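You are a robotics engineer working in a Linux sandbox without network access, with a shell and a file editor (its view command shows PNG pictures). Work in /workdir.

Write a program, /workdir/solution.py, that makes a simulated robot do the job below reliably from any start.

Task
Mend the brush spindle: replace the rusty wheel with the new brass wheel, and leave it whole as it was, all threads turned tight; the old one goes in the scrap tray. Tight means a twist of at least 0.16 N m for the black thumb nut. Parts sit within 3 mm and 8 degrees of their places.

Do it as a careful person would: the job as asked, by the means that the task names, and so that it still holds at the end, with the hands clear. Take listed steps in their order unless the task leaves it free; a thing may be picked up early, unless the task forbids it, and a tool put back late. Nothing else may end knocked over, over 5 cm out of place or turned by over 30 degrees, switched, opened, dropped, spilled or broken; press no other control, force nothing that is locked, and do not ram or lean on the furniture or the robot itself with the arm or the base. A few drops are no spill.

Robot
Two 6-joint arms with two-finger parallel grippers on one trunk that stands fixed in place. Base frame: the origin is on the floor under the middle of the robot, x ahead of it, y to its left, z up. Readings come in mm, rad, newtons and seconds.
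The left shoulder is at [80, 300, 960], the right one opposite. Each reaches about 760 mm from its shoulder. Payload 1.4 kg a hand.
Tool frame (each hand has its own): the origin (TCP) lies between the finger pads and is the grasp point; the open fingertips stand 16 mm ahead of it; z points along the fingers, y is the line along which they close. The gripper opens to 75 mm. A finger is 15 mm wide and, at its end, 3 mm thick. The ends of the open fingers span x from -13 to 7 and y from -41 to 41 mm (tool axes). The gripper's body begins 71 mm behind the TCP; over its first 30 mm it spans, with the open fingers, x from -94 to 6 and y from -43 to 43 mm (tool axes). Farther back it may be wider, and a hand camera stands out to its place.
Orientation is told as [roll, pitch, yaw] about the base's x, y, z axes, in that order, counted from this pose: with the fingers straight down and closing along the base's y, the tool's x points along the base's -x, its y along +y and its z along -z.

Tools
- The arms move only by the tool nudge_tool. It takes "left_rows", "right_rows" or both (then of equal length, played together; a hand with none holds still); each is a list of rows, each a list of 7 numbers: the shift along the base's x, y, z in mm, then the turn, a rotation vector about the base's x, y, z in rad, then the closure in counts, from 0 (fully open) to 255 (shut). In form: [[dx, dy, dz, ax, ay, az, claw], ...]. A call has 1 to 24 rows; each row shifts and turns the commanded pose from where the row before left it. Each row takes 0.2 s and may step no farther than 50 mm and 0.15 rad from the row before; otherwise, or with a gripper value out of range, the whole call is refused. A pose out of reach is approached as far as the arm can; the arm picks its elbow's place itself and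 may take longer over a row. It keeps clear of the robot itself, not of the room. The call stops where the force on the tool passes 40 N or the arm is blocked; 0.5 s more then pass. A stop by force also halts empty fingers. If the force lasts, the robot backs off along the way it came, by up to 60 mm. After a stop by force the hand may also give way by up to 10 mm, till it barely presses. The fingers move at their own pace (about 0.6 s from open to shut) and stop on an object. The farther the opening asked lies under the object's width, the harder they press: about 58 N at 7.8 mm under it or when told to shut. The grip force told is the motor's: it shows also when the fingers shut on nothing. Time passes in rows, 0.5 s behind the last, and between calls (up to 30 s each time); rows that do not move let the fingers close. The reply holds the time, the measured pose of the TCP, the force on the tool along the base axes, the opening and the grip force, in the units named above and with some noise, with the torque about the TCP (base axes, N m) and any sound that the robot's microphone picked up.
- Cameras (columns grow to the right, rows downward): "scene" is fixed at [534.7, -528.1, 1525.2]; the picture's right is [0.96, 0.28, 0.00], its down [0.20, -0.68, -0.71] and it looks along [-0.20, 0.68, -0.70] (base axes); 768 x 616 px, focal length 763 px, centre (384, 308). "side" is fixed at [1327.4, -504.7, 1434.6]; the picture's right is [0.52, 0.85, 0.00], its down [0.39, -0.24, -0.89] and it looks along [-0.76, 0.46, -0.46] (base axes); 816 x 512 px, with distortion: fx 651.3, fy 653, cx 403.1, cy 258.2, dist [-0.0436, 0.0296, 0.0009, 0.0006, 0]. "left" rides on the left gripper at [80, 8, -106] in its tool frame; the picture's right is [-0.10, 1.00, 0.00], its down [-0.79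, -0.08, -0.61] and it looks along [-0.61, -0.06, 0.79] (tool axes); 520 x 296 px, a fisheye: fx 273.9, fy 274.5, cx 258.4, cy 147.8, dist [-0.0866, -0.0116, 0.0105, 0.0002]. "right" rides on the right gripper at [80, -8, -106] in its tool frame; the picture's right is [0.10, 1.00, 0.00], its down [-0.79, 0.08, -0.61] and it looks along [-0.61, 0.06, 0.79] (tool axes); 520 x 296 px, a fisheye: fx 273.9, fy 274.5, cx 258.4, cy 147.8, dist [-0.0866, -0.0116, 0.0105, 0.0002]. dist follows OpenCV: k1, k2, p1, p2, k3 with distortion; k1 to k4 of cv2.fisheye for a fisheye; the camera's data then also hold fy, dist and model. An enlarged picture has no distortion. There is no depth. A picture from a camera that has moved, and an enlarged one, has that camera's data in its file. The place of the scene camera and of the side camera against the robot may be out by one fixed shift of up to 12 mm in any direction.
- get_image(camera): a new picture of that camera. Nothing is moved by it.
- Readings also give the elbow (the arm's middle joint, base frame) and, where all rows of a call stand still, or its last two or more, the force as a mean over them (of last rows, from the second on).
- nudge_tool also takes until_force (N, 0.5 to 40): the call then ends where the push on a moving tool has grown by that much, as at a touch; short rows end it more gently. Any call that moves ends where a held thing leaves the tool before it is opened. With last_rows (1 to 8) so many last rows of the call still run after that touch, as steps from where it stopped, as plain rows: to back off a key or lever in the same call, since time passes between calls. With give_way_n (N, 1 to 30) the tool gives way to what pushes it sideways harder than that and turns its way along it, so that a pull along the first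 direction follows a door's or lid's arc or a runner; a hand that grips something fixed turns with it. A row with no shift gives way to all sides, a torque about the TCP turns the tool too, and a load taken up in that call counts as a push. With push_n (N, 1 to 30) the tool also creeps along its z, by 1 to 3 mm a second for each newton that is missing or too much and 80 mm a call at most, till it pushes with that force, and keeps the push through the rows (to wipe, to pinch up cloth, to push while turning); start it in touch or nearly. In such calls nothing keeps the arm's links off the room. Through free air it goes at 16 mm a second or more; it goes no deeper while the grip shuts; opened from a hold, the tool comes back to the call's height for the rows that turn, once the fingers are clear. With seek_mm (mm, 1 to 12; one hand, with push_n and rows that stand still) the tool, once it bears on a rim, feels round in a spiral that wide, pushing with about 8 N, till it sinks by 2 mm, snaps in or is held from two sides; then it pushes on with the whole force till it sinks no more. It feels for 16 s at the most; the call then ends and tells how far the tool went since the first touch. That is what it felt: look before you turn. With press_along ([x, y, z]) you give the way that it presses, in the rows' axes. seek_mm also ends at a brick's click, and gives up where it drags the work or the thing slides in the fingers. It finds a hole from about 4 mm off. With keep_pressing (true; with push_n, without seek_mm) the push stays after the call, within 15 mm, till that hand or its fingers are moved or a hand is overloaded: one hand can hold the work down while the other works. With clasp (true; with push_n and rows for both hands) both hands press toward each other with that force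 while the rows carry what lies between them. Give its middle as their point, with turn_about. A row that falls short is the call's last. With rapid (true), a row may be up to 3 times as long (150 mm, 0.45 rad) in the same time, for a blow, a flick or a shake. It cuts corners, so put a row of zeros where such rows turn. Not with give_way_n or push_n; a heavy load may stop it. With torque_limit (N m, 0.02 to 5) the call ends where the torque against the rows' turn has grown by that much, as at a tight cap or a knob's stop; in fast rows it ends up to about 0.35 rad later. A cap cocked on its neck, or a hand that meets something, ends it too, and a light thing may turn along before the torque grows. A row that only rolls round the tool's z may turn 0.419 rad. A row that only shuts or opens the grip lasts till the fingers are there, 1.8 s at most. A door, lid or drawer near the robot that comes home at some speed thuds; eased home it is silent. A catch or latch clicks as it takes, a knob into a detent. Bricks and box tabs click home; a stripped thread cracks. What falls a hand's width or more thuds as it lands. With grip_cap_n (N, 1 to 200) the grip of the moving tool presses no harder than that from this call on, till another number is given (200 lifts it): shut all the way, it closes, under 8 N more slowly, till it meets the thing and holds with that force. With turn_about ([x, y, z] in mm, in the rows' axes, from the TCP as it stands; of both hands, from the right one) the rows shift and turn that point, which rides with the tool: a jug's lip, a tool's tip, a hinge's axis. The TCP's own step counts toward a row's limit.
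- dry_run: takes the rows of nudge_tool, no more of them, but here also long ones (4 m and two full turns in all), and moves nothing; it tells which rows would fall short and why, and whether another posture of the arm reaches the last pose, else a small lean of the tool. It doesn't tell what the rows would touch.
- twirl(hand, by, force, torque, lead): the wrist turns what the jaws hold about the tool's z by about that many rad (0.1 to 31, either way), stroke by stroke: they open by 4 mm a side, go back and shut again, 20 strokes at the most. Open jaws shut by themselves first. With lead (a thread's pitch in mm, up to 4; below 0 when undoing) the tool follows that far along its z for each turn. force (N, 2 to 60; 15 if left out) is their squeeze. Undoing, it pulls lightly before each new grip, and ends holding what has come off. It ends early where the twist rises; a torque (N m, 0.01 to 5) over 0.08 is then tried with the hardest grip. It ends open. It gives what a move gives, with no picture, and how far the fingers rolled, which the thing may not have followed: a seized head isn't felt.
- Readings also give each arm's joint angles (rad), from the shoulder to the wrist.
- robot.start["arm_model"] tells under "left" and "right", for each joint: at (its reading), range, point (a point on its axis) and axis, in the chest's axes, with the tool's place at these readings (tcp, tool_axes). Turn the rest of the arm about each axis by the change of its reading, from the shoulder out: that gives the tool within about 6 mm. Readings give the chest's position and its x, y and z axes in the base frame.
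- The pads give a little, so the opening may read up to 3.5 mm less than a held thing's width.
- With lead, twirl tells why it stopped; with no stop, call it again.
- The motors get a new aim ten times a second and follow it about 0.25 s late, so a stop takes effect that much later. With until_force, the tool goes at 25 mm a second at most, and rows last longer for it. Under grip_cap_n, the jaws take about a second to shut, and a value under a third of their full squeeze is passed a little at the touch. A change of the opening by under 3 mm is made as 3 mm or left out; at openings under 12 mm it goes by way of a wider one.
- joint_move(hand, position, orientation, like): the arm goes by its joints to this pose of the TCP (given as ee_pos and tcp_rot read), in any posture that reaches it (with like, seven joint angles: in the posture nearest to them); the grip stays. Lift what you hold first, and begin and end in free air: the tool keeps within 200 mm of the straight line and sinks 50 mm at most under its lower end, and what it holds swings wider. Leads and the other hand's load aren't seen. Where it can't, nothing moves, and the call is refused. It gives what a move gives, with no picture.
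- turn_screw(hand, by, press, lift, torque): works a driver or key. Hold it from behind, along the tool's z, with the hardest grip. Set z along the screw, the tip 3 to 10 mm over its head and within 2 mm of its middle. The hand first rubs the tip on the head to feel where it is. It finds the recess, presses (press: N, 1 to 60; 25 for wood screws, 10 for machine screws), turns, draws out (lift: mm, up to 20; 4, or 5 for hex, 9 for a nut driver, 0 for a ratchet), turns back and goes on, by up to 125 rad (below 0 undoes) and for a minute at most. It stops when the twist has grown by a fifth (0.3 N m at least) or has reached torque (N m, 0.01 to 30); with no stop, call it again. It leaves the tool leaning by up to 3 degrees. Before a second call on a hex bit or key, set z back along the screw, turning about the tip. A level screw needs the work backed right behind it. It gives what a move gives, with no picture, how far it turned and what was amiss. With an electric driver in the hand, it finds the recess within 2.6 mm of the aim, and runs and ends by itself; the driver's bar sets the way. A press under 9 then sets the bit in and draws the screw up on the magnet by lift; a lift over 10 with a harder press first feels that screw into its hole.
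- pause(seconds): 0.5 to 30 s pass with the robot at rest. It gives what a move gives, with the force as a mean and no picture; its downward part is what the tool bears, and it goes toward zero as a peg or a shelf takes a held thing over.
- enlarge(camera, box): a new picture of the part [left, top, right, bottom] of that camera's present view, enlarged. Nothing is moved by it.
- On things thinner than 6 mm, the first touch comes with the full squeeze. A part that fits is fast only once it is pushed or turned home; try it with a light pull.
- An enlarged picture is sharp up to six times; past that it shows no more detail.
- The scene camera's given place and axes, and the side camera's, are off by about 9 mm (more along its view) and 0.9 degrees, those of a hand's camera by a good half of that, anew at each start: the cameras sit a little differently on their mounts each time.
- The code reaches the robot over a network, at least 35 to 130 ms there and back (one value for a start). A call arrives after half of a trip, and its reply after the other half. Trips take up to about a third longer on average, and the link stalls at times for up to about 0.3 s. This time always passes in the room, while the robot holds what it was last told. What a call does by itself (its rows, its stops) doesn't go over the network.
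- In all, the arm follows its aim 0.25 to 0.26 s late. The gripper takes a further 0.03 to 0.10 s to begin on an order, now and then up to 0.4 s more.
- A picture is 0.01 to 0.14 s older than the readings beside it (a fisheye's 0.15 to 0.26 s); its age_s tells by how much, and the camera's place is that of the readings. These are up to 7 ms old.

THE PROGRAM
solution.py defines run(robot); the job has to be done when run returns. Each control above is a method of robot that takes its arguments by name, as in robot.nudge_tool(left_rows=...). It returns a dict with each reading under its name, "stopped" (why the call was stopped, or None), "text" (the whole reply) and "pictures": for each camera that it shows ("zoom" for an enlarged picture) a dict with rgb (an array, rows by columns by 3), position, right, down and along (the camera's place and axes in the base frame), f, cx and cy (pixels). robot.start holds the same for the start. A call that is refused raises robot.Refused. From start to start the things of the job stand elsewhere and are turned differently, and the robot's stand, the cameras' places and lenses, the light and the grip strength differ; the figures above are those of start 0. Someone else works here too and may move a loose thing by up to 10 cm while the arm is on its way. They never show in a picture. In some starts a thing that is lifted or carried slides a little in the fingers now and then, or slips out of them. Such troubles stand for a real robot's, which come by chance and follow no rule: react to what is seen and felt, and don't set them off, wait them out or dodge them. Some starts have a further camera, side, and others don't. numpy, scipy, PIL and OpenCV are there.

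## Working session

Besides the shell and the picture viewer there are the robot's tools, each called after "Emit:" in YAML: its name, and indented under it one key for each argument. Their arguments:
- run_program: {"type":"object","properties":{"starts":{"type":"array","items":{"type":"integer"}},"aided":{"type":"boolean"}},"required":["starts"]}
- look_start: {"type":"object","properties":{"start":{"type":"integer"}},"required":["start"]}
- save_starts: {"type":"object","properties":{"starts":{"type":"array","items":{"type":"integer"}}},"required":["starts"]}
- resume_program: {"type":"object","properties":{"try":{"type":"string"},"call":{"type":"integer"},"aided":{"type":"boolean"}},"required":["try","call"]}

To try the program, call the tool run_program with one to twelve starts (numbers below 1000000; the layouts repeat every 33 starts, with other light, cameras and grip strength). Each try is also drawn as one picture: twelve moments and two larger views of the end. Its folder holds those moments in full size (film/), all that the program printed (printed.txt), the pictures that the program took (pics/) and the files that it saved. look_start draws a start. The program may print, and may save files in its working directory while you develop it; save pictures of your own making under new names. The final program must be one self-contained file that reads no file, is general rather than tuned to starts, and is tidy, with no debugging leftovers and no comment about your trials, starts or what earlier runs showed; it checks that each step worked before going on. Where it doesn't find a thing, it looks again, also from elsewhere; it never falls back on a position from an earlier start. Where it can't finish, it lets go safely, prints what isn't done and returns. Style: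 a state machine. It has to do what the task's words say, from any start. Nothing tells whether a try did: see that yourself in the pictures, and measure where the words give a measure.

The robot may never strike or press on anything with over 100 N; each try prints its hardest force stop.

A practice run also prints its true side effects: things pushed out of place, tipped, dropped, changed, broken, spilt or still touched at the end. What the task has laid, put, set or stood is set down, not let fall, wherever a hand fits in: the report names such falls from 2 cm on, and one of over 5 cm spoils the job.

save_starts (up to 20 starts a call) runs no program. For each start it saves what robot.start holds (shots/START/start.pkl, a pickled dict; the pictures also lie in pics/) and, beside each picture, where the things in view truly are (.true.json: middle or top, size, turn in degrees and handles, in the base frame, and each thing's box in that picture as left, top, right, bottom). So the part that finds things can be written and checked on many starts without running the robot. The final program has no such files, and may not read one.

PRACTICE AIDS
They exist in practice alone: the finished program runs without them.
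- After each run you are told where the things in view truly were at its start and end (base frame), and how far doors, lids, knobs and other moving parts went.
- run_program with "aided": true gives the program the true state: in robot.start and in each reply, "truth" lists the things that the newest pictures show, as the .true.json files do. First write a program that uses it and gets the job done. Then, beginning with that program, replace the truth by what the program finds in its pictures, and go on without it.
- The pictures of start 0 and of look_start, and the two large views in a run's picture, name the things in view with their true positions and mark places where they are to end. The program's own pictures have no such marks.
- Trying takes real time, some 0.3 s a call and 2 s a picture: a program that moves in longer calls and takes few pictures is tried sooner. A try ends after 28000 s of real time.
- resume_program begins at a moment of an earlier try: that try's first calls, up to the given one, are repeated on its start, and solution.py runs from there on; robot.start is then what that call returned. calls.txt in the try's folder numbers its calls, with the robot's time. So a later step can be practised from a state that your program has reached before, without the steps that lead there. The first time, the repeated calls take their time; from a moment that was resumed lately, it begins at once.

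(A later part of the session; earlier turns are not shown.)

```bash
cd /workdir; cat > summ.py <<'E'
import json,pickle,glob,os
for s in range(33):
    d=pickle.load(open(f'shots/{s}/start.pkl','rb'))
    T=json.load(open(f'shots/{s}/pics/000_scene.true.json'))['things']
    print('==',s,list(d['pictures']),'L',d['left_ee_pos'],'R',d['right_ee_pos'],'chest',d['chest position'], 'scene',d['pictures']['scene']['position'], d['pictures']['scene']['f'],d['pictures']['scene']['rgb'].shape)
    for t in T:
        if 'centre' in t and any(k in t['name'] for k in ['wheel','flange','nut','tray','board','spindle','washer','spacer','collar','mat']):
            print('    ',t['name'],t['centre'],t['size'],t['yaw'],t['foot_top_z'],'' if 'box' in t else 'NOBOX')
E
python3 summ.py | head -200
```

```text
== 0 ['scene', 'right', 'left', 'side'] L [260.7, 293.8, 1002.3] R [400.4, -297.4, 883.5] chest [0.0, -0.2, 960.0] scene [ 534.7 -528.1 1525.2] 763.4 (616, 768, 3)
     brass wheel [326.0, 192.0, 756.0] [56.0, 56.0, 14.0] -11.0 [749.0, 763.0] 
     red scouring wheel [445.0, 226.0, 832.0] [56.0, 56.0, 14.0] -45.0 [825.0, 839.0] 
     silver clamp flange [445.0, 226.0, 845.0] [36.0, 36.0, 12.0] -45.0 [839.0, 851.0] 
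     black thumb nut [445.0, 226.0, 860.0] [34.0, 34.0, 18.0] -45.0 [851.0, 869.0] 
     rusty wheel [445.0, 226.0, 818.0] [56.0, 56.0, 14.0] -45.0 [811.0, 825.0] 
     dark hardboard [364.0, 272.0, 744.0] [530.0, 330.0, 9.0] -45.0 [740.0, 749.0] 
     scrap tray [547.0, -78.0, 751.0] [130.0, 96.0, 22.0] -44.0 [740.0, 762.0] 
     green brush spindle [445.0, 226.0, 804.0] [136.0, 100.0, 110.0] -45.0 [749.0, 859.0] 
     brush spindle leaflet [518.0, 545.0, 873.0] [420.0, 193.0, 265.0] -47.0 [740.0, 1005.0] 
== 1 ['scene', 'right', 'left', 'side'] L [321.3, 230.8, 1002.5] R [271.1, -24.1, 1002.4] chest [-0.1, -0.1, 960.1] scene [ 430.5 -643.5 1456.6] 779.6 (616, 768, 3)
     brass wheel [303.0, 335.0, 756.0] [56.0, 56.0, 14.0] -100.0 [749.0, 763.0] 
     red scouring wheel [445.0, 156.0, 832.0] [56.0, 56.0, 14.0] -45.0 [825.0, 839.0] 
     silver clamp flange [445.0, 156.0, 845.0] [36.0, 36.0, 12.0] -45.0 [839.0, 851.0] 
     black thumb nut [445.0, 156.0, 860.0] [34.0, 34.0, 18.0] -45.0 [851.0, 869.0] 
     rusty wheel [445.0, 156.0, 818.0] [56.0, 56.0, 14.0] -45.0 [811.0, 825.0] 
     dark hardboard [364.0, 202.0, 744.0] [530.0, 330.0, 9.0] -45.0 [740.0, 749.0] 
     green brush spindle [445.0, 156.0, 804.0] [136.0, 100.0, 110.0] -45.0 [749.0, 859.0] 
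     brush spindle leaflet [584.0, 413.0, 873.0] [420.0, 193.0, 265.0] -52.0 [740.0, 1005.0] 
     scrap tray [559.0, -150.0, 751.0] [130.0, 96.0, 22.0] -36.0 [740.0, 762.0] 
== 2 ['scene', 'right', 'left', 'side'] L [289.2, 267.7, 1002.1] R [272.0, -33.5, 1002.6] chest [0.1, 0.0, 960.0] scene [ 680.3 -398.1 1613.1] 683.3 (616, 768, 3)
     brass wheel [322.0, 307.0, 756.0] [56.0, 56.0, 14.0] -94.0 [749.0, 763.0] 
     red scouring wheel [516.0, 156.0, 832.0] [56.0, 56.0, 14.0] -45.0 [825.0, 839.0] 
     silver clamp flange [516.0, 156.0, 845.0] [36.0, 36.0, 12.0] -45.0 [839.0, 851.0] 
     black thumb nut [516.0, 156.0, 860.0] [34.0, 34.0, 18.0] -45.0 [851.0, 869.0] 
     rusty wheel [516.0, 156.0, 818.0] [56.0, 56.0, 14.0] -45.0 [811.0, 825.0] 
     dark hardboard [435.0, 202.0, 744.0] [530.0, 330.0, 9.0] -45.0 [740.0, 749.0] 
     green brush spindle [516.0, 156.0, 804.0] [136.0, 100.0, 110.0] -45.0 [749.0, 859.0] 
     scrap tray [605.0, -129.0, 751.0] [130.0, 96.0, 22.0] -53.0 [740.0, 762.0] 
     brush spindle leaflet [639.0, 455.0, 873.0] [420.0, 193.0, 265.0] -34.0 [740.0, 1005.0] 
== 3 ['scene', 'right', 'left', 'side'] L [293.8, 265.7, 1002.5] R [270.6, -31.4, 1002.3] chest [-0.0, -0.0, 960.1] scene [ 401.6 -882.4 1684.2] 846.2 (616, 768, 3)
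     brass wheel [395.0, 347.0, 756.0] [56.0, 56.0, 14.0] 12.0 [749.0, 763.0] 
     red scouring wheel [481.0, 191.0, 832.0] [56.0, 56.0, 14.0] -45.0 [825.0, 839.0] 
     silver clamp flange [481.0, 191.0, 845.0] [36.0, 36.0, 12.0] -45.0 [839.0, 851.0] 
     black thumb nut [481.0, 191.0, 860.0] [34.0, 34.0, 18.0] -45.0 [851.0, 869.0] 
     rusty wheel [481.0, 191.0, 818.0] [56.0, 56.0, 14.0] -45.0 [811.0, 825.0] 
     dark hardboard [400.0, 237.0, 744.0] [530.0, 330.0, 9.0] -45.0 [740.0, 749.0] 
     green brush spindle [481.0, 191.0, 804.0] [136.0, 100.0, 110.0] -45.0 [749.0, 859.0] 
     scrap tray [554.0, -102.0, 751.0] [130.0, 96.0, 22.0] -44.0 [740.0, 762.0] 
     brush spindle leaflet [577.0, 516.0, 873.0] [420.0, 193.0, 265.0] -49.0 [740.0, 1005.0] 
== 4 ['scene', 'right', 'left', 'side'] L [276.4, 281.7, 1002.2] R [275.4, 0.9, 1001.2] chest [0.1, -0.1, 960.0] scene [ 784.5 -357.4 1598.6] 701.6 (616, 768, 3)
     brass wheel [435.0, 366.0, 756.0] [56.0, 56.0, 14.0] -26.0 [749.0, 763.0] 
     red scouring wheel [516.0, 226.0, 832.0] [56.0, 56.0, 14.0] -45.0 [825.0, 839.0] 
     silver clamp flange [516.0, 226.0, 845.0] [36.0, 36.0, 12.0] -45.0 [839.0, 851.0] 
     black thumb nut [516.0, 226.0, 860.0] [34.0, 34.0, 18.0] -45.0 [851.0, 869.0] 
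     rusty wheel [516.0, 226.0, 818.0] [56.0, 56.0, 14.0] -45.0 [811.0, 825.0] 
     dark hardboard [435.0, 272.0, 744.0] [530.0, 330.0, 9.0] -45.0 [740.0, 749.0] 
     green brush spindle [516.0, 226.0, 804.0] [136.0, 100.0, 110.0] -45.0 [749.0, 859.0] 
     scrap tray [631.0, -83.0, 751.0] [130.0, 96.0, 22.0] -32.0 [740.0, 762.0] 
     brush spindle leaflet [608.0, 537.0, 873.0] [420.0, 193.0, 265.0] -37.0 [740.0, 1005.0] 
== 5 ['scene', 'right', 'left', 'side'] L [302.8, 252.9, 1003.0] R [273.2, 1.8, 1000.7] chest [-0.0, -0.0, 960.0] scene [ 255.9  -44.9 1757.5] 692.5 (616, 768, 3)
     brass wheel [298.0, 210.0, 756.0] [56.0, 56.0, 14.0] 127.0 [749.0, 763.0] 
     red scouring wheel [481.0, 191.0, 832.0] [56.0, 56.0, 14.0] -45.0 [825.0, 839.0] 
     silver clamp flange [481.0, 191.0, 845.0] [36.0, 36.0, 12.0] -45.0 [839.0, 851.0] 
     black thumb nut [481.0, 191.0, 860.0] [34.0, 34.0, 18.0] -45.0 [851.0, 869.0] 
     rusty wheel [481.0, 191.0, 818.0] [56.0, 56.0, 14.0] -45.0 [811.0, 825.0] 
     dark hardboard [400.0, 237.0, 744.0] [530.0, 330.0, 9.0] -45.0 [740.0, 749.0] 
     green brush spindle [481.0, 191.0, 804.0] [136.0, 100.0, 110.0] -45.0 [749.0, 859.0] 
     scrap tray [580.0, -100.0, 751.0] [130.0, 96.0, 22.0] -41.0 [740.0, 762.0] 
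     brush spindle leaflet [652.0, 462.0, 873.0] [420.0, 193.0, 265.0] -41.0 [740.0, 1005.0] 
== 6 ['scene', 'right', 'left', 'side'] L [302.5, 254.8, 1002.4] R [271.9, -30.0, 1003.0] chest [-0.0, -0.1, 960.1] scene [ 365.4 -299.9 1764.3] 702.5 (616, 768, 3)
     brass wheel [408.0, 274.0, 756.0] [56.0, 56.0, 14.0] -26.0 [749.0, 763.0] 
     red scouring wheel [481.0, 120.0, 832.0] [56.0, 56.0, 14.0] -45.0 [825.0, 839.0] 
     silver clamp flange [481.0, 120.0, 845.0] [36.0, 36.0, 12.0] -45.0 [839.0, 851.0] 
     black thumb nut [481.0, 120.0, 860.0] [34.0, 34.0, 18.0] -45.0 [851.0, 869.0] 
     rusty wheel [481.0, 120.0, 818.0] [56.0, 56.0, 14.0] -45.0 [811.0, 825.0] 
     dark hardboard [399.0, 166.0, 744.0] [530.0, 330.0, 9.0] -45.0 [740.0, 749.0] 
     green brush spindle [481.0, 120.0, 804.0] [136.0, 100.0, 110.0] -45.0 [749.0, 859.0] 
     brush spindle leaflet [598.0, 385.0, 873.0] [420.0, 193.0, 265.0] -46.0 [740.0, 1005.0] 
     scrap tray [603.0, -200.0, 751.0] [130.0, 96.0, 22.0] -41.0 [740.0, 762.0] 
== 7 ['scene', 'right', 'left', 'side'] L [319.2, 231.2, 1002.5] R [271.6, -29.0, 1002.7] chest [-0.0, 0.0, 960.1] scene [ 438.1 -315.5 1751.7] 670.3 (616, 768, 3)
     brass wheel [459.0, 316.0, 756.0] [56.0, 56.0, 14.0] 55.0 [749.0, 763.0] 
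     red scouring wheel [516.0, 156.0, 832.0] [56.0, 56.0, 14.0] -45.0 [825.0, 839.0] 
     silver clamp flange [516.0, 156.0, 845.0] [36.0, 36.0, 12.0] -45.0 [839.0, 851.0] 
     black thumb nut [516.0, 156.0, 860.0] [34.0, 34.0, 18.0] -45.0 [851.0, 869.0] 
     rusty wheel [516.0, 156.0, 818.0] [56.0, 56.0, 14.0] -45.0 [811.0, 825.0] 
     dark hardboard [435.0, 202.0, 744.0] [530.0, 330.0, 9.0] -45.0 [740.0, 749.0] 
     green brush spindle [516.0, 156.0, 804.0] [136.0, 100.0, 110.0] -45.0 [749.0, 859.0] 
     brush spindle leaflet [622.0, 420.0, 873.0] [420.0, 193.0, 265.0] -47.0 [740.0, 1005.0] 
== 8 ['scene', 'right', 'left', 'side'] L [272.4, 285.2, 1033.9] R [270.6, -11.4, 1003.4] chest [0.2, 0.2, 960.0] scene [ 295.2   -9.3 1744.1] 760.5 (616, 768, 3)
     brass wheel [450.0, 339.0, 756.0] [56.0, 56.0, 14.0] 16.0 [749.0, 763.0] 
     red scouring wheel [516.0, 226.0, 832.0] [56.0, 56.0, 14.0] -45.0 [825.0, 839.0] 
     silver clamp flange [516.0, 226.0, 845.0] [36.0, 36.0, 12.0] -45.0 [839.0, 851.0] 
     black thumb nut [516.0, 226.0, 860.0] [34.0, 34.0, 18.0] -45.0 [851.0, 869.0] 
     rusty wheel [516.0, 226.0, 818.0] [56.0, 56.0, 14.0] -45.0 [811.0, 825.0] 
     dark hardboard [435.0, 272.0, 744.0] [530.0, 330.0, 9.0] -45.0 [740.0, 749.0] 
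     green brush spindle [516.0, 226.0, 804.0] [136.0, 100.0, 110.0] -45.0 [749.0, 859.0] 
     scrap tray [625.0, -87.0, 751.0] [130.0, 96.0, 22.0] -41.0 [740.0, 762.0] 
== 9 ['scene', 'right', 'left', 'side'] L [315.6, 236.8, 1002.9] R [271.3, -25.1, 1002.7] chest [-0.2, -0.1, 960.1] scene [ 317.1  -30.3 1764.3] 707.5 (616, 768, 3)
     brass wheel [391.0, 124.0, 756.0] [56.0, 56.0, 14.0] -138.0 [749.0, 763.0] 
     red scouring wheel [516.0, 156.0, 832.0] [56.0, 56.0, 14.0] -45.0 [825.0, 839.0] 
     silver clamp flange [516.0, 156.0, 845.0] [36.0, 36.0, 12.0] -45.0 [839.0, 851.0] 
     black thumb nut [516.0, 156.0, 860.0] [34.0, 34.0, 18.0] -45.0 [851.0, 869.0] 
     rusty wheel [516.0, 156.0, 818.0] [56.0, 56.0, 14.0] -45.0 [811.0, 825.0] 
     dark hardboard [435.0, 202.0, 744.0] [530.0, 330.0, 9.0] -45.0 [740.0, 749.0] 
     green brush spindle [516.0, 156.0, 804.0] [136.0, 100.0, 110.0] -45.0 [749.0, 859.0] 
     scrap tray [611.0, -132.0, 751.0] [130.0, 96.0, 22.0] -44.0 [740.0, 762.0] 
     brush spindle leaflet [669.0, 436.0, 873.0] [420.0, 193.0, 265.0] -38.0 [740.0, 1005.0] 
== 10 ['scene', 'right', 'left', 'side'] L [308.9, 247.3, 1002.8] R [268.1, -44.5, 1003.1] chest [-0.1, 0.0, 959.9] scene [ 321.7 -373.2 2074.5] 846.2 (616, 768, 3)
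     brass wheel [361.0, 332.0, 756.0] [56.0, 56.0, 14.0] 28.0 [749.0, 763.0] 
     red scouring wheel [516.0, 156.0, 832.0] [56.0, 56.0, 14.0] -45.0 [825.0, 839.0] 
     silver clamp flange [516.0, 156.0, 845.0] [36.0, 36.0, 12.0] -45.0 [839.0, 851.0] 
     black thumb nut [516.0, 156.0, 860.0] [34.0, 34.0, 18.0] -45.0 [851.0, 869.0] 
     rusty wheel [516.0, 156.0, 818.0] [56.0, 56.0, 14.0] -45.0 [811.0, 825.0] 
     dark hardboard [435.0, 202.0, 744.0] [530.0, 330.0, 9.0] -45.0 [740.0, 749.0] 
     green brush spindle [516.0, 156.0, 804.0] [136.0, 100.0, 110.0] -45.0 [749.0, 859.0] 
     brush spindle leaflet [603.0, 461.0, 873.0] [420.0, 193.0, 265.0] -45.0 [740.0, 1005.0] 
     scrap tray [604.0, -122.0, 751.0] [130.0, 96.0, 22.0] -48.0 [740.0, 762.0] 
== 11 ['scene', 'right', 'left', 'side'] L [283.1, 276.5, 1002.3] R [263.0, -60.1, 1002.6] chest [-0.2, 0.1, 959.8] scene [ 250.5  -33.6 1800. ] 817.4 (616, 768, 3)
     brass wheel [352.0, 168.0, 756.0] [56.0, 56.0, 14.0] 115.0 [749.0, 763.0] 
     red scouring wheel [481.0, 191.0, 832.0] [56.0, 56.0, 14.0] -45.0 [825.0, 839.0] 
     silver clamp flange [481.0, 191.0, 845.0] [36.0, 36.0, 12.0] -45.0 [839.0, 851.0] 
     black thumb nut [481.0, 191.0, 860.0] [34.0, 34.0, 18.0] -45.0 [851.0, 869.0] 
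     rusty wheel [481.0, 191.0, 818.0] [56.0, 56.0, 14.0] -45.0 [811.0, 825.0] 
     dark hardboard [400.0, 237.0, 744.0] [530.0, 330.0, 9.0] -45.0 [740.0, 749.0] 
     green brush spindle [481.0, 191.0, 804.0] [136.0, 100.0, 110.0] -45.0 [749.0, 859.0] 
     brush spindle leaflet [626.0, 469.0, 873.0] [420.0, 193.0, 265.0] -54.0 [740.0, 1005.0] 
     scrap tray [611.0, -128.0, 751.0] [130.0, 96.0, 22.0] -48.0 [740.0, 762.0] 
== 12 ['scene', 'right', 'left', 'side'] L [295.4, 294.8, 1002.2] R [272.3, -26.6, 1002.7] chest [0.1, -0.1, 960.0] scene [  86.9 -218.3 2069.8] 846.2 (616, 768, 3)
     brass wheel [255.0, 343.0, 756.0] [56.0, 56.0, 14.0] 57.0 [749.0, 763.0] 
     red scouring wheel [375.0, 156.0, 832.0] [56.0, 56.0, 14.0] -45.0 [825.0, 839.0] 
     silver clamp flange [375.0, 156.0, 845.0] [36.0, 36.0, 12.0] -45.0 [839.0, 851.0] 
     black thumb nut [375.0, 156.0, 860.0] [34.0, 34.0, 18.0] -45.0 [851.0, 869.0] 
     rusty wheel [375.0, 156.0, 818.0] [56.0, 56.0, 14.0] -45.0 [811.0, 825.0] 
     dark hardboard [293.0, 202.0, 744.0] [530.0, 330.0, 9.0] -45.0 [740.0, 749.0] 
     green brush spindle [375.0, 156.0, 804.0] [136.0, 100.0, 110.0] -45.0 [749.0, 859.0] 
     brush spindle leaflet [526.0, 376.0, 873.0] [420.0, 193.0, 265.0] -44.0 [740.0, 1005.0] 
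     scrap tray [488.0, -153.0, 751.0] [130.0, 96.0, 22.0] -53.0 [740.0, 762.0] 
== 13 ['scene', 'right', 'left', 'side'] L [311.5, 245.7, 1002.8] R [267.8, -48.9, 1002.5] chest [-0.1, 0.0, 960.0] scene [ 573.3 -636.3 1459.4] 772.3 (616, 768, 3)
     brass wheel [410.0, 291.0, 756.0] [56.0, 56.0, 14.0] 2.0 [749.0, 763.0] 
     red scouring wheel [516.0, 156.0, 832.0] [56.0, 56.0, 14.0] -45.0 [825.0, 839.0] 
     silver clamp flange [516.0, 156.0, 845.0] [36.0, 36.0, 12.0] -45.0 [839.0, 851.0] 
     black thumb nut [516.0, 156.0, 860.0] [34.0, 34.0, 18.0] -45.0 [851.0, 869.0] 
     rusty wheel [516.0, 156.0, 818.0] [56.0, 56.0, 14.0] -45.0 [811.0, 825.0] 
     dark hardboard [435.0, 202.0, 744.0] [530.0, 330.0, 9.0] -45.0 [740.0, 749.0] 
     green brush spindle [516.0, 156.0, 804.0] [136.0, 100.0, 110.0] -45.0 [749.0, 859.0] 
     brush spindle leaflet [592.0, 466.0, 873.0] [420.0, 193.0, 265.0] -42.0 [740.0, 1005.0] 
== 14 ['scene', 'right', 'left', 'side'] L [307.0, 248.8, 1002.6] R [270.5, -32.2, 1002.6] chest [0.2, -0.0, 959.9] scene [ 497.7 -703.7 1869.4] 846.2 (616, 768, 3)
     brass wheel [416.0, 353.0, 756.0] [56.0, 56.0, 14.0] 132.0 [749.0, 763.0] 
     red scouring wheel [516.0, 226.0, 832.0] [56.0, 56.0, 14.0] -45.0 [825.0, 839.0] 
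     silver clamp flange [516.0, 226.0, 845.0] [36.0, 36.0, 12.0] -45.0 [839.0, 851.0] 
     black thumb nut [516.0, 226.0, 860.0] [34.0, 34.0, 18.0] -45.0 [851.0, 869.0] 
     rusty wheel [516.0, 226.0, 818.0] [56.0, 56.0, 14.0] -45.0 [811.0, 825.0] 
     dark hardboard [435.0, 272.0, 744.0] [530.0, 330.0, 9.0] -45.0 [740.0, 749.0] 
     green brush spindle [516.0, 226.0, 804.0] [136.0, 100.0, 110.0] -45.0 [749.0, 859.0] 
== 15 ['scene', 'right', 'left', 'side'] L [264.4, 294.1, 1001.9] R [396.3, -298.1, 883.8] chest [0.0, 0.1, 959.9] scene [ 591.1 -658.3 1397.2] 799.0 (616, 768, 3)
     brass wheel [401.0, 405.0, 756.0] [56.0, 56.0, 14.0] 85.0 [749.0, 763.0] 
     red scouring wheel [516.0, 226.0, 832.0] [56.0, 56.0, 14.0] -45.0 [825.0, 839.0] 
     silver clamp flange [516.0, 226.0, 845.0] [36.0, 36.0, 12.0] -45.0 [839.0, 851.0] 
     black thumb nut [516.0, 226.0, 860.0] [34.0, 34.0, 18.0] -45.0 [851.0, 869.0] 
     rusty wheel [516.0, 226.0, 818.0] [56.0, 56.0, 14.0] -45.0 [811.0, 825.0] 
     dark hardboard [435.0, 272.0, 744.0] [530.0, 330.0, 9.0] -45.0 [740.0, 749.0] 
     scrap tray [625.0, -85.0, 751.0] [130.0, 96.0, 22.0] -37.0 [740.0, 762.0] 
     green brush spindle [516.0, 226.0, 804.0] [136.0, 100.0, 110.0] -45.0 [749.0, 859.0] 
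     brush spindle leaflet [583.0, 543.0, 873.0] [420.0, 193.0, 265.0] -42.0 [740.0, 1005.0] 
== 16 ['scene', 'right', 'left', 'side'] L [299.6, 258.4, 1002.2] R [268.4, -50.1, 1002.7] chest [-0.0, 0.1, 959.9] scene [ 465.3 -588.8 1559.8] 767.9 (616, 768, 3)
     brass wheel [390.0, 297.0, 756.0] [56.0, 56.0, 14.0] -130.0 [749.0, 763.0] 
     red scouring wheel [481.0, 120.0, 832.0] [56.0, 56.0, 14.0] -45.0 [825.0, 839.0] 
     silver clamp flange [481.0, 120.0, 845.0] [36.0, 36.0, 12.0] -45.0 [839.0, 851.0] 
     black thumb nut [481.0, 120.0, 860.0] [34.0, 34.0, 18.0] -45.0 [851.0, 869.0] 
     rusty wheel [481.0, 120.0, 818.0] [56.0, 56.0, 14.0] -45.0 [811.0, 825.0] 
     dark hardboard [399.0, 166.0, 744.0] [530.0, 330.0, 9.0] -45.0 [740.0, 749.0] 
     green brush spindle [481.0, 120.0, 804.0] [136.0, 100.0, 110.0] -45.0 [749.0, 859.0] 
     brush spindle leaflet [549.0, 416.0, 873.0] [420.0, 193.0, 265.0] -44.0 [740.0, 1005.0] 
     scrap tray [580.0, -169.0, 751.0] [130.0, 96.0, 22.0] -51.0 [740.0, 762.0] 
== 17 ['scene', 'right', 'left', 'side'] L [329.6, 221.4, 1002.6] R [269.9, -34.9, 1002.2] chest [-0.1, -0.1, 960.3] scene [ 750.3 -630.9 1401.4] 757.7 (616, 768, 3)
     brass wheel [438.0, 327.0, 756.0] [56.0, 56.0, 14.0] 58.0 [749.0, 763.0] 
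     red scouring wheel [516.0, 156.0, 832.0] [56.0, 56.0, 14.0] -45.0 [825.0, 839.0] 
     silver clamp flange [516.0, 156.0, 845.0] [36.0, 36.0, 12.0] -45.0 [839.0, 851.0] 
     black thumb nut [516.0, 156.0, 860.0] [34.0, 34.0, 18.0] -45.0 [851.0, 869.0] 
     rusty wheel [516.0, 156.0, 818.0] [56.0, 56.0, 14.0] -45.0 [811.0, 825.0] 
     dark hardboard [435.0, 202.0, 744.0] [530.0, 330.0, 9.0] -45.0 [740.0, 749.0] 
     green brush spindle [516.0, 156.0, 804.0] [136.0, 100.0, 110.0] -45.0 [749.0, 859.0] 
     brush spindle leaflet [661.0, 456.0, 873.0] [420.0, 193.0, 265.0] -42.0 [740.0, 1005.0] 
     scrap tray [605.0, -144.0, 751.0] [130.0, 96.0, 22.0] -45.0 [740.0, 762.0] 
== 18 ['scene', 'right', 'left', 'side'] L [332.8, 295.9, 1002.3] R [267.0, -60.4, 1002.4] chest [-0.1, -0.0, 959.9] scene [ 314.2  -79.5 1777.1] 785.9 (616, 768, 3)
     brass wheel [398.0, 285.0, 756.0] [56.0, 56.0, 14.0] 66.0 [749.0, 763.0] 
     red scouring wheel [516.0, 156.0, 832.0] [56.0, 56.0, 14.0] -45.0 [825.0, 839.0] 
     silver clamp flange [516.0, 156.0, 845.0] [36.0, 36.0, 12.0] -45.0 [839.0, 851.0] 
     black thumb nut [516.0, 156.0, 860.0] [34.0, 34.0, 18.0] -45.0 [851.0, 869.0] 
     rusty wheel [516.0, 156.0, 818.0] [56.0, 56.0, 14.0] -45.0 [811.0, 825.0] 
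     dark hardboard [435.0, 202.0, 744.0] [530.0, 330.0, 9.0] -45.0 [740.0, 749.0] 
     green brush spindle [516.0, 156.0, 804.0] [136.0, 100.0, 110.0] -45.0 [749.0, 859.0] 
     brush spindle leaflet [664.0, 422.0, 873.0] [420.0, 193.0, 265.0] -42.0 [740.0, 1005.0] 
== 19 ['scene', 'right', 'left', 'side'] L [305.2, 252.9, 1002.2] R [268.8, -46.3, 1002.4] chest [-0.1, -0.0, 960.1] scene [ 242.1 -152.5 1736.9] 773.2 (616, 768, 3)
     brass wheel [308.0, 242.0, 756.0] [56.0, 56.0, 14.0] 158.0 [749.0, 763.0] 
     red scouring wheel [516.0, 156.0, 832.0] [56.0, 56.0, 14.0] -45.0 [825.0, 839.0] 
     silver clamp flange [516.0, 156.0, 845.0] [36.0, 36.0, 12.0] -45.0 [839.0, 851.0] 
     black thumb nut [516.0, 156.0, 860.0] [34.0, 34.0, 18.0] -45.0 [851.0, 869.0] 
     rusty wheel [516.0, 156.0, 818.0] [56.0, 56.0, 14.0] -45.0 [811.0, 825.0] 
     dark hardboard [435.0, 202.0, 744.0] [530.0, 330.0, 9.0] -45.0 [740.0, 749.0] 
     green brush spindle [516.0, 156.0, 804.0] [136.0, 100.0, 110.0] -45.0 [749.0, 859.0] 
     scrap tray [616.0, -136.0, 751.0] [130.0, 96.0, 22.0] -40.0 [740.0, 762.0] 
     brush spindle leaflet [666.0, 460.0, 873.0] [420.0, 193.0, 265.0] -39.0 [740.0, 1005.0] 
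== 20 ['scene', 'right', 'left', 'side'] L [329.6, 221.5, 1002.7] R [270.9, -27.3, 1002.1] chest [0.1, -0.1, 960.1] scene [ 633.5 -245.3 1716.4] 591.9 (616, 768, 3)
     brass wheel [303.0, 240.0, 756.0] [56.0, 56.0, 14.0] -40.0 [749.0, 763.0] 
     red scouring wheel [516.0, 156.0, 832.0] [56.0, 56.0, 14.0] -45.0 [825.0, 839.0] 
     silver clamp flange [516.0, 156.0, 845.0] [36.0, 36.0, 12.0] -45.0 [839.0, 851.0] 
     black thumb nut [516.0, 156.0, 860.0] [34.0, 34.0, 18.0] -45.0 [851.0, 869.0] 
     rusty wheel [516.0, 156.0, 818.0] [56.0, 56.0, 14.0] -45.0 [811.0, 825.0] 
```

```bash
cd /workdir; cat > summ.py <<'E'
import json,pickle,glob,os,sys
for s in sorted(int(x) for x in os.listdir('shots')):
    d=pickle.load(open(f'shots/{s}/start.pkl','rb'))
    T={}
    for f in glob.glob(f'shots/{s}/pics/*.true.json'):
        for t in json.load(open(f))['things']:
            if 'centre' in t: T[t['name']]=t
    g=lambda n:(tuple(int(x) for x in T[n]['centre'])+(int(T[n]['yaw']),)) if n in T else None
    print(s,'side' in d['pictures'],'L',[int(x) for x in d['left_ee_pos']],'R',[int(x) for x in d['right_ee_pos']],'sp',g('green brush spindle'),'br',g('brass wheel'),'tray',g('scrap tray'),'rust',g('rusty wheel')[2], len(T))
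E
python3 summ.py
python3 - <<'E'
from PIL import Image
import numpy as np
for k,rng in enumerate([range(0,12),range(12,24),range(24,33)]):
    W=Image.new('RGB',(4*480,3*385))
    for i,s in enumerate(rng):
        W.paste(Image.open(f'/workdir/shots/{s}/pics/000_scene.png').resize((480,385)),((i%4)*480,(i//4)*385))
    W.save(f'/tmp/sc{k}.png')
E
```

```text
0 True L [260, 293, 1002] R [400, -297, 883] sp (445, 226, 804, -45) br (326, 192, 756, -11) tray (547, -78, 751, -44) rust 818 12
1 True L [321, 230, 1002] R [271, -24, 1002] sp (445, 156, 804, -45) br (303, 335, 756, -100) tray (559, -150, 751, -36) rust 818 9
2 True L [289, 267, 1002] R [272, -33, 1002] sp (516, 156, 804, -45) br (322, 307, 756, -94) tray (605, -129, 751, -53) rust 818 11
3 True L [293, 265, 1002] R [270, -31, 1002] sp (481, 191, 804, -45) br (395, 347, 756, 12) tray (554, -102, 751, -44) rust 818 10
4 True L [276, 281, 1002] R [275, 0, 1001] sp (516, 226, 804, -45) br (435, 366, 756, -26) tray (631, -83, 751, -32) rust 818 9
5 True L [302, 252, 1003] R [273, 1, 1000] sp (481, 191, 804, -45) br (298, 210, 756, 127) tray (580, -100, 751, -41) rust 818 9
6 True L [302, 254, 1002] R [271, -30, 1003] sp (481, 120, 804, -45) br (408, 274, 756, -26) tray (603, -200, 751, -41) rust 818 11
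7 True L [319, 231, 1002] R [271, -29, 1002] sp (516, 156, 804, -45) br (459, 316, 756, 55) tray None rust 818 9
8 True L [272, 285, 1033] R [270, -11, 1003] sp (516, 226, 804, -45) br (450, 339, 756, 16) tray (625, -87, 751, -41) rust 818 8
9 True L [315, 236, 1002] R [271, -25, 1002] sp (516, 156, 804, -45) br (391, 124, 756, -138) tray (611, -132, 751, -44) rust 818 10
10 True L [308, 247, 1002] R [268, -44, 1003] sp (516, 156, 804, -45) br (361, 332, 756, 28) tray (604, -122, 751, -48) rust 818 11
11 True L [283, 276, 1002] R [263, -60, 1002] sp (481, 191, 804, -45) br (352, 168, 756, 115) tray (611, -128, 751, -48) rust 818 10
12 True L [295, 294, 1002] R [272, -26, 1002] sp (375, 156, 804, -45) br (255, 343, 756, 57) tray (488, -153, 751, -53) rust 818 11
13 True L [311, 245, 1002] R [267, -48, 1002] sp (516, 156, 804, -45) br (410, 291, 756, 2) tray None rust 818 10
14 True L [307, 248, 1002] R [270, -32, 1002] sp (516, 226, 804, -45) br (416, 353, 756, 132) tray None rust 818 7
15 True L [264, 294, 1001] R [396, -298, 883] sp (516, 226, 804, -45) br (401, 405, 756, 85) tray (625, -85, 751, -37) rust 818 13
16 True L [299, 258, 1002] R [268, -50, 1002] sp (481, 120, 804, -45) br (390, 297, 756, -130) tray (580, -169, 751, -51) rust 818 11
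17 True L [329, 221, 1002] R [269, -34, 1002] sp (516, 156, 804, -45) br (438, 327, 756, 58) tray (605, -144, 751, -45) rust 818 9
18 True L [332, 295, 1002] R [267, -60, 1002] sp (516, 156, 804, -45) br (398, 285, 756, 66) tray None rust 818 10
19 True L [305, 252, 1002] R [268, -46, 1002] sp (516, 156, 804, -45) br (308, 242, 756, 158) tray (616, -136, 751, -40) rust 818 11
20 True L [329, 221, 1002] R [270, -27, 1002] sp (516, 156, 804, -45) br (303, 240, 756, -40) tray None rust 818 9
21 True L [278, 282, 1002] R [270, -33, 1002] sp (481, 191, 804, -45) br (370, 243, 756, 61) tray (590, -117, 751, -39) rust 818 11
22 True L [277, 286, 1002] R [399, -297, 883] sp (552, 262, 804, -45) br (446, 381, 756, 74) tray (681, -58, 751, -39) rust 818 11
23 True L [281, 181, 1002] R [267, -55, 1001] sp (516, 156, 804, -45) br (368, 190, 756, -76) tray (593, -138, 751, -47) rust 818 8
24 True L [301, 256, 1002] R [271, -24, 1003] sp (375, 156, 804, -45) br (231, 243, 756, -50) tray (480, -151, 751, -52) rust 818 10
25 True L [344, 245, 1002] R [263, -68, 1002] sp (481, 120, 804, -45) br (290, 224, 756, 59) tray (567, -159, 751, -44) rust 818 11
26 True L [328, 225, 1029] R [270, -28, 1003] sp (445, 156, 804, -45) br (315, 195, 756, -110) tray (557, -153, 751, -49) rust 818 9
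27 True L [286, 172, 1002] R [268, -35, 1002] sp (516, 156, 804, -45) br (434, 252, 756, -64) tray None rust 818 7
28 True L [280, 183, 1002] R [279, -15, 1001] sp (516, 156, 804, -45) br (471, 310, 756, 72) tray (597, -135, 751, -45) rust 818 8
29 True L [281, 278, 1002] R [269, -7, 1002] sp (481, 191, 804, -45) br (284, 252, 756, 125) tray (576, -115, 751, -43) rust 818 11
30 True L [256, 298, 1001] R [271, -25, 1002] sp (516, 226, 804, -45) br (429, 341, 756, -127) tray (625, -103, 751, -45) rust 818 9
31 True L [284, 276, 1002] R [271, -18, 1002] sp (481, 191, 804, -45) br (382, 354, 756, -167) tray (603, -129, 751, -40) rust 818 11
32 True L [328, 218, 1002] R [271, -22, 1002] sp (516, 156, 804, -45) br (341, 305, 756, 73) tray (616, -148, 751, -43) rust 818 9
```

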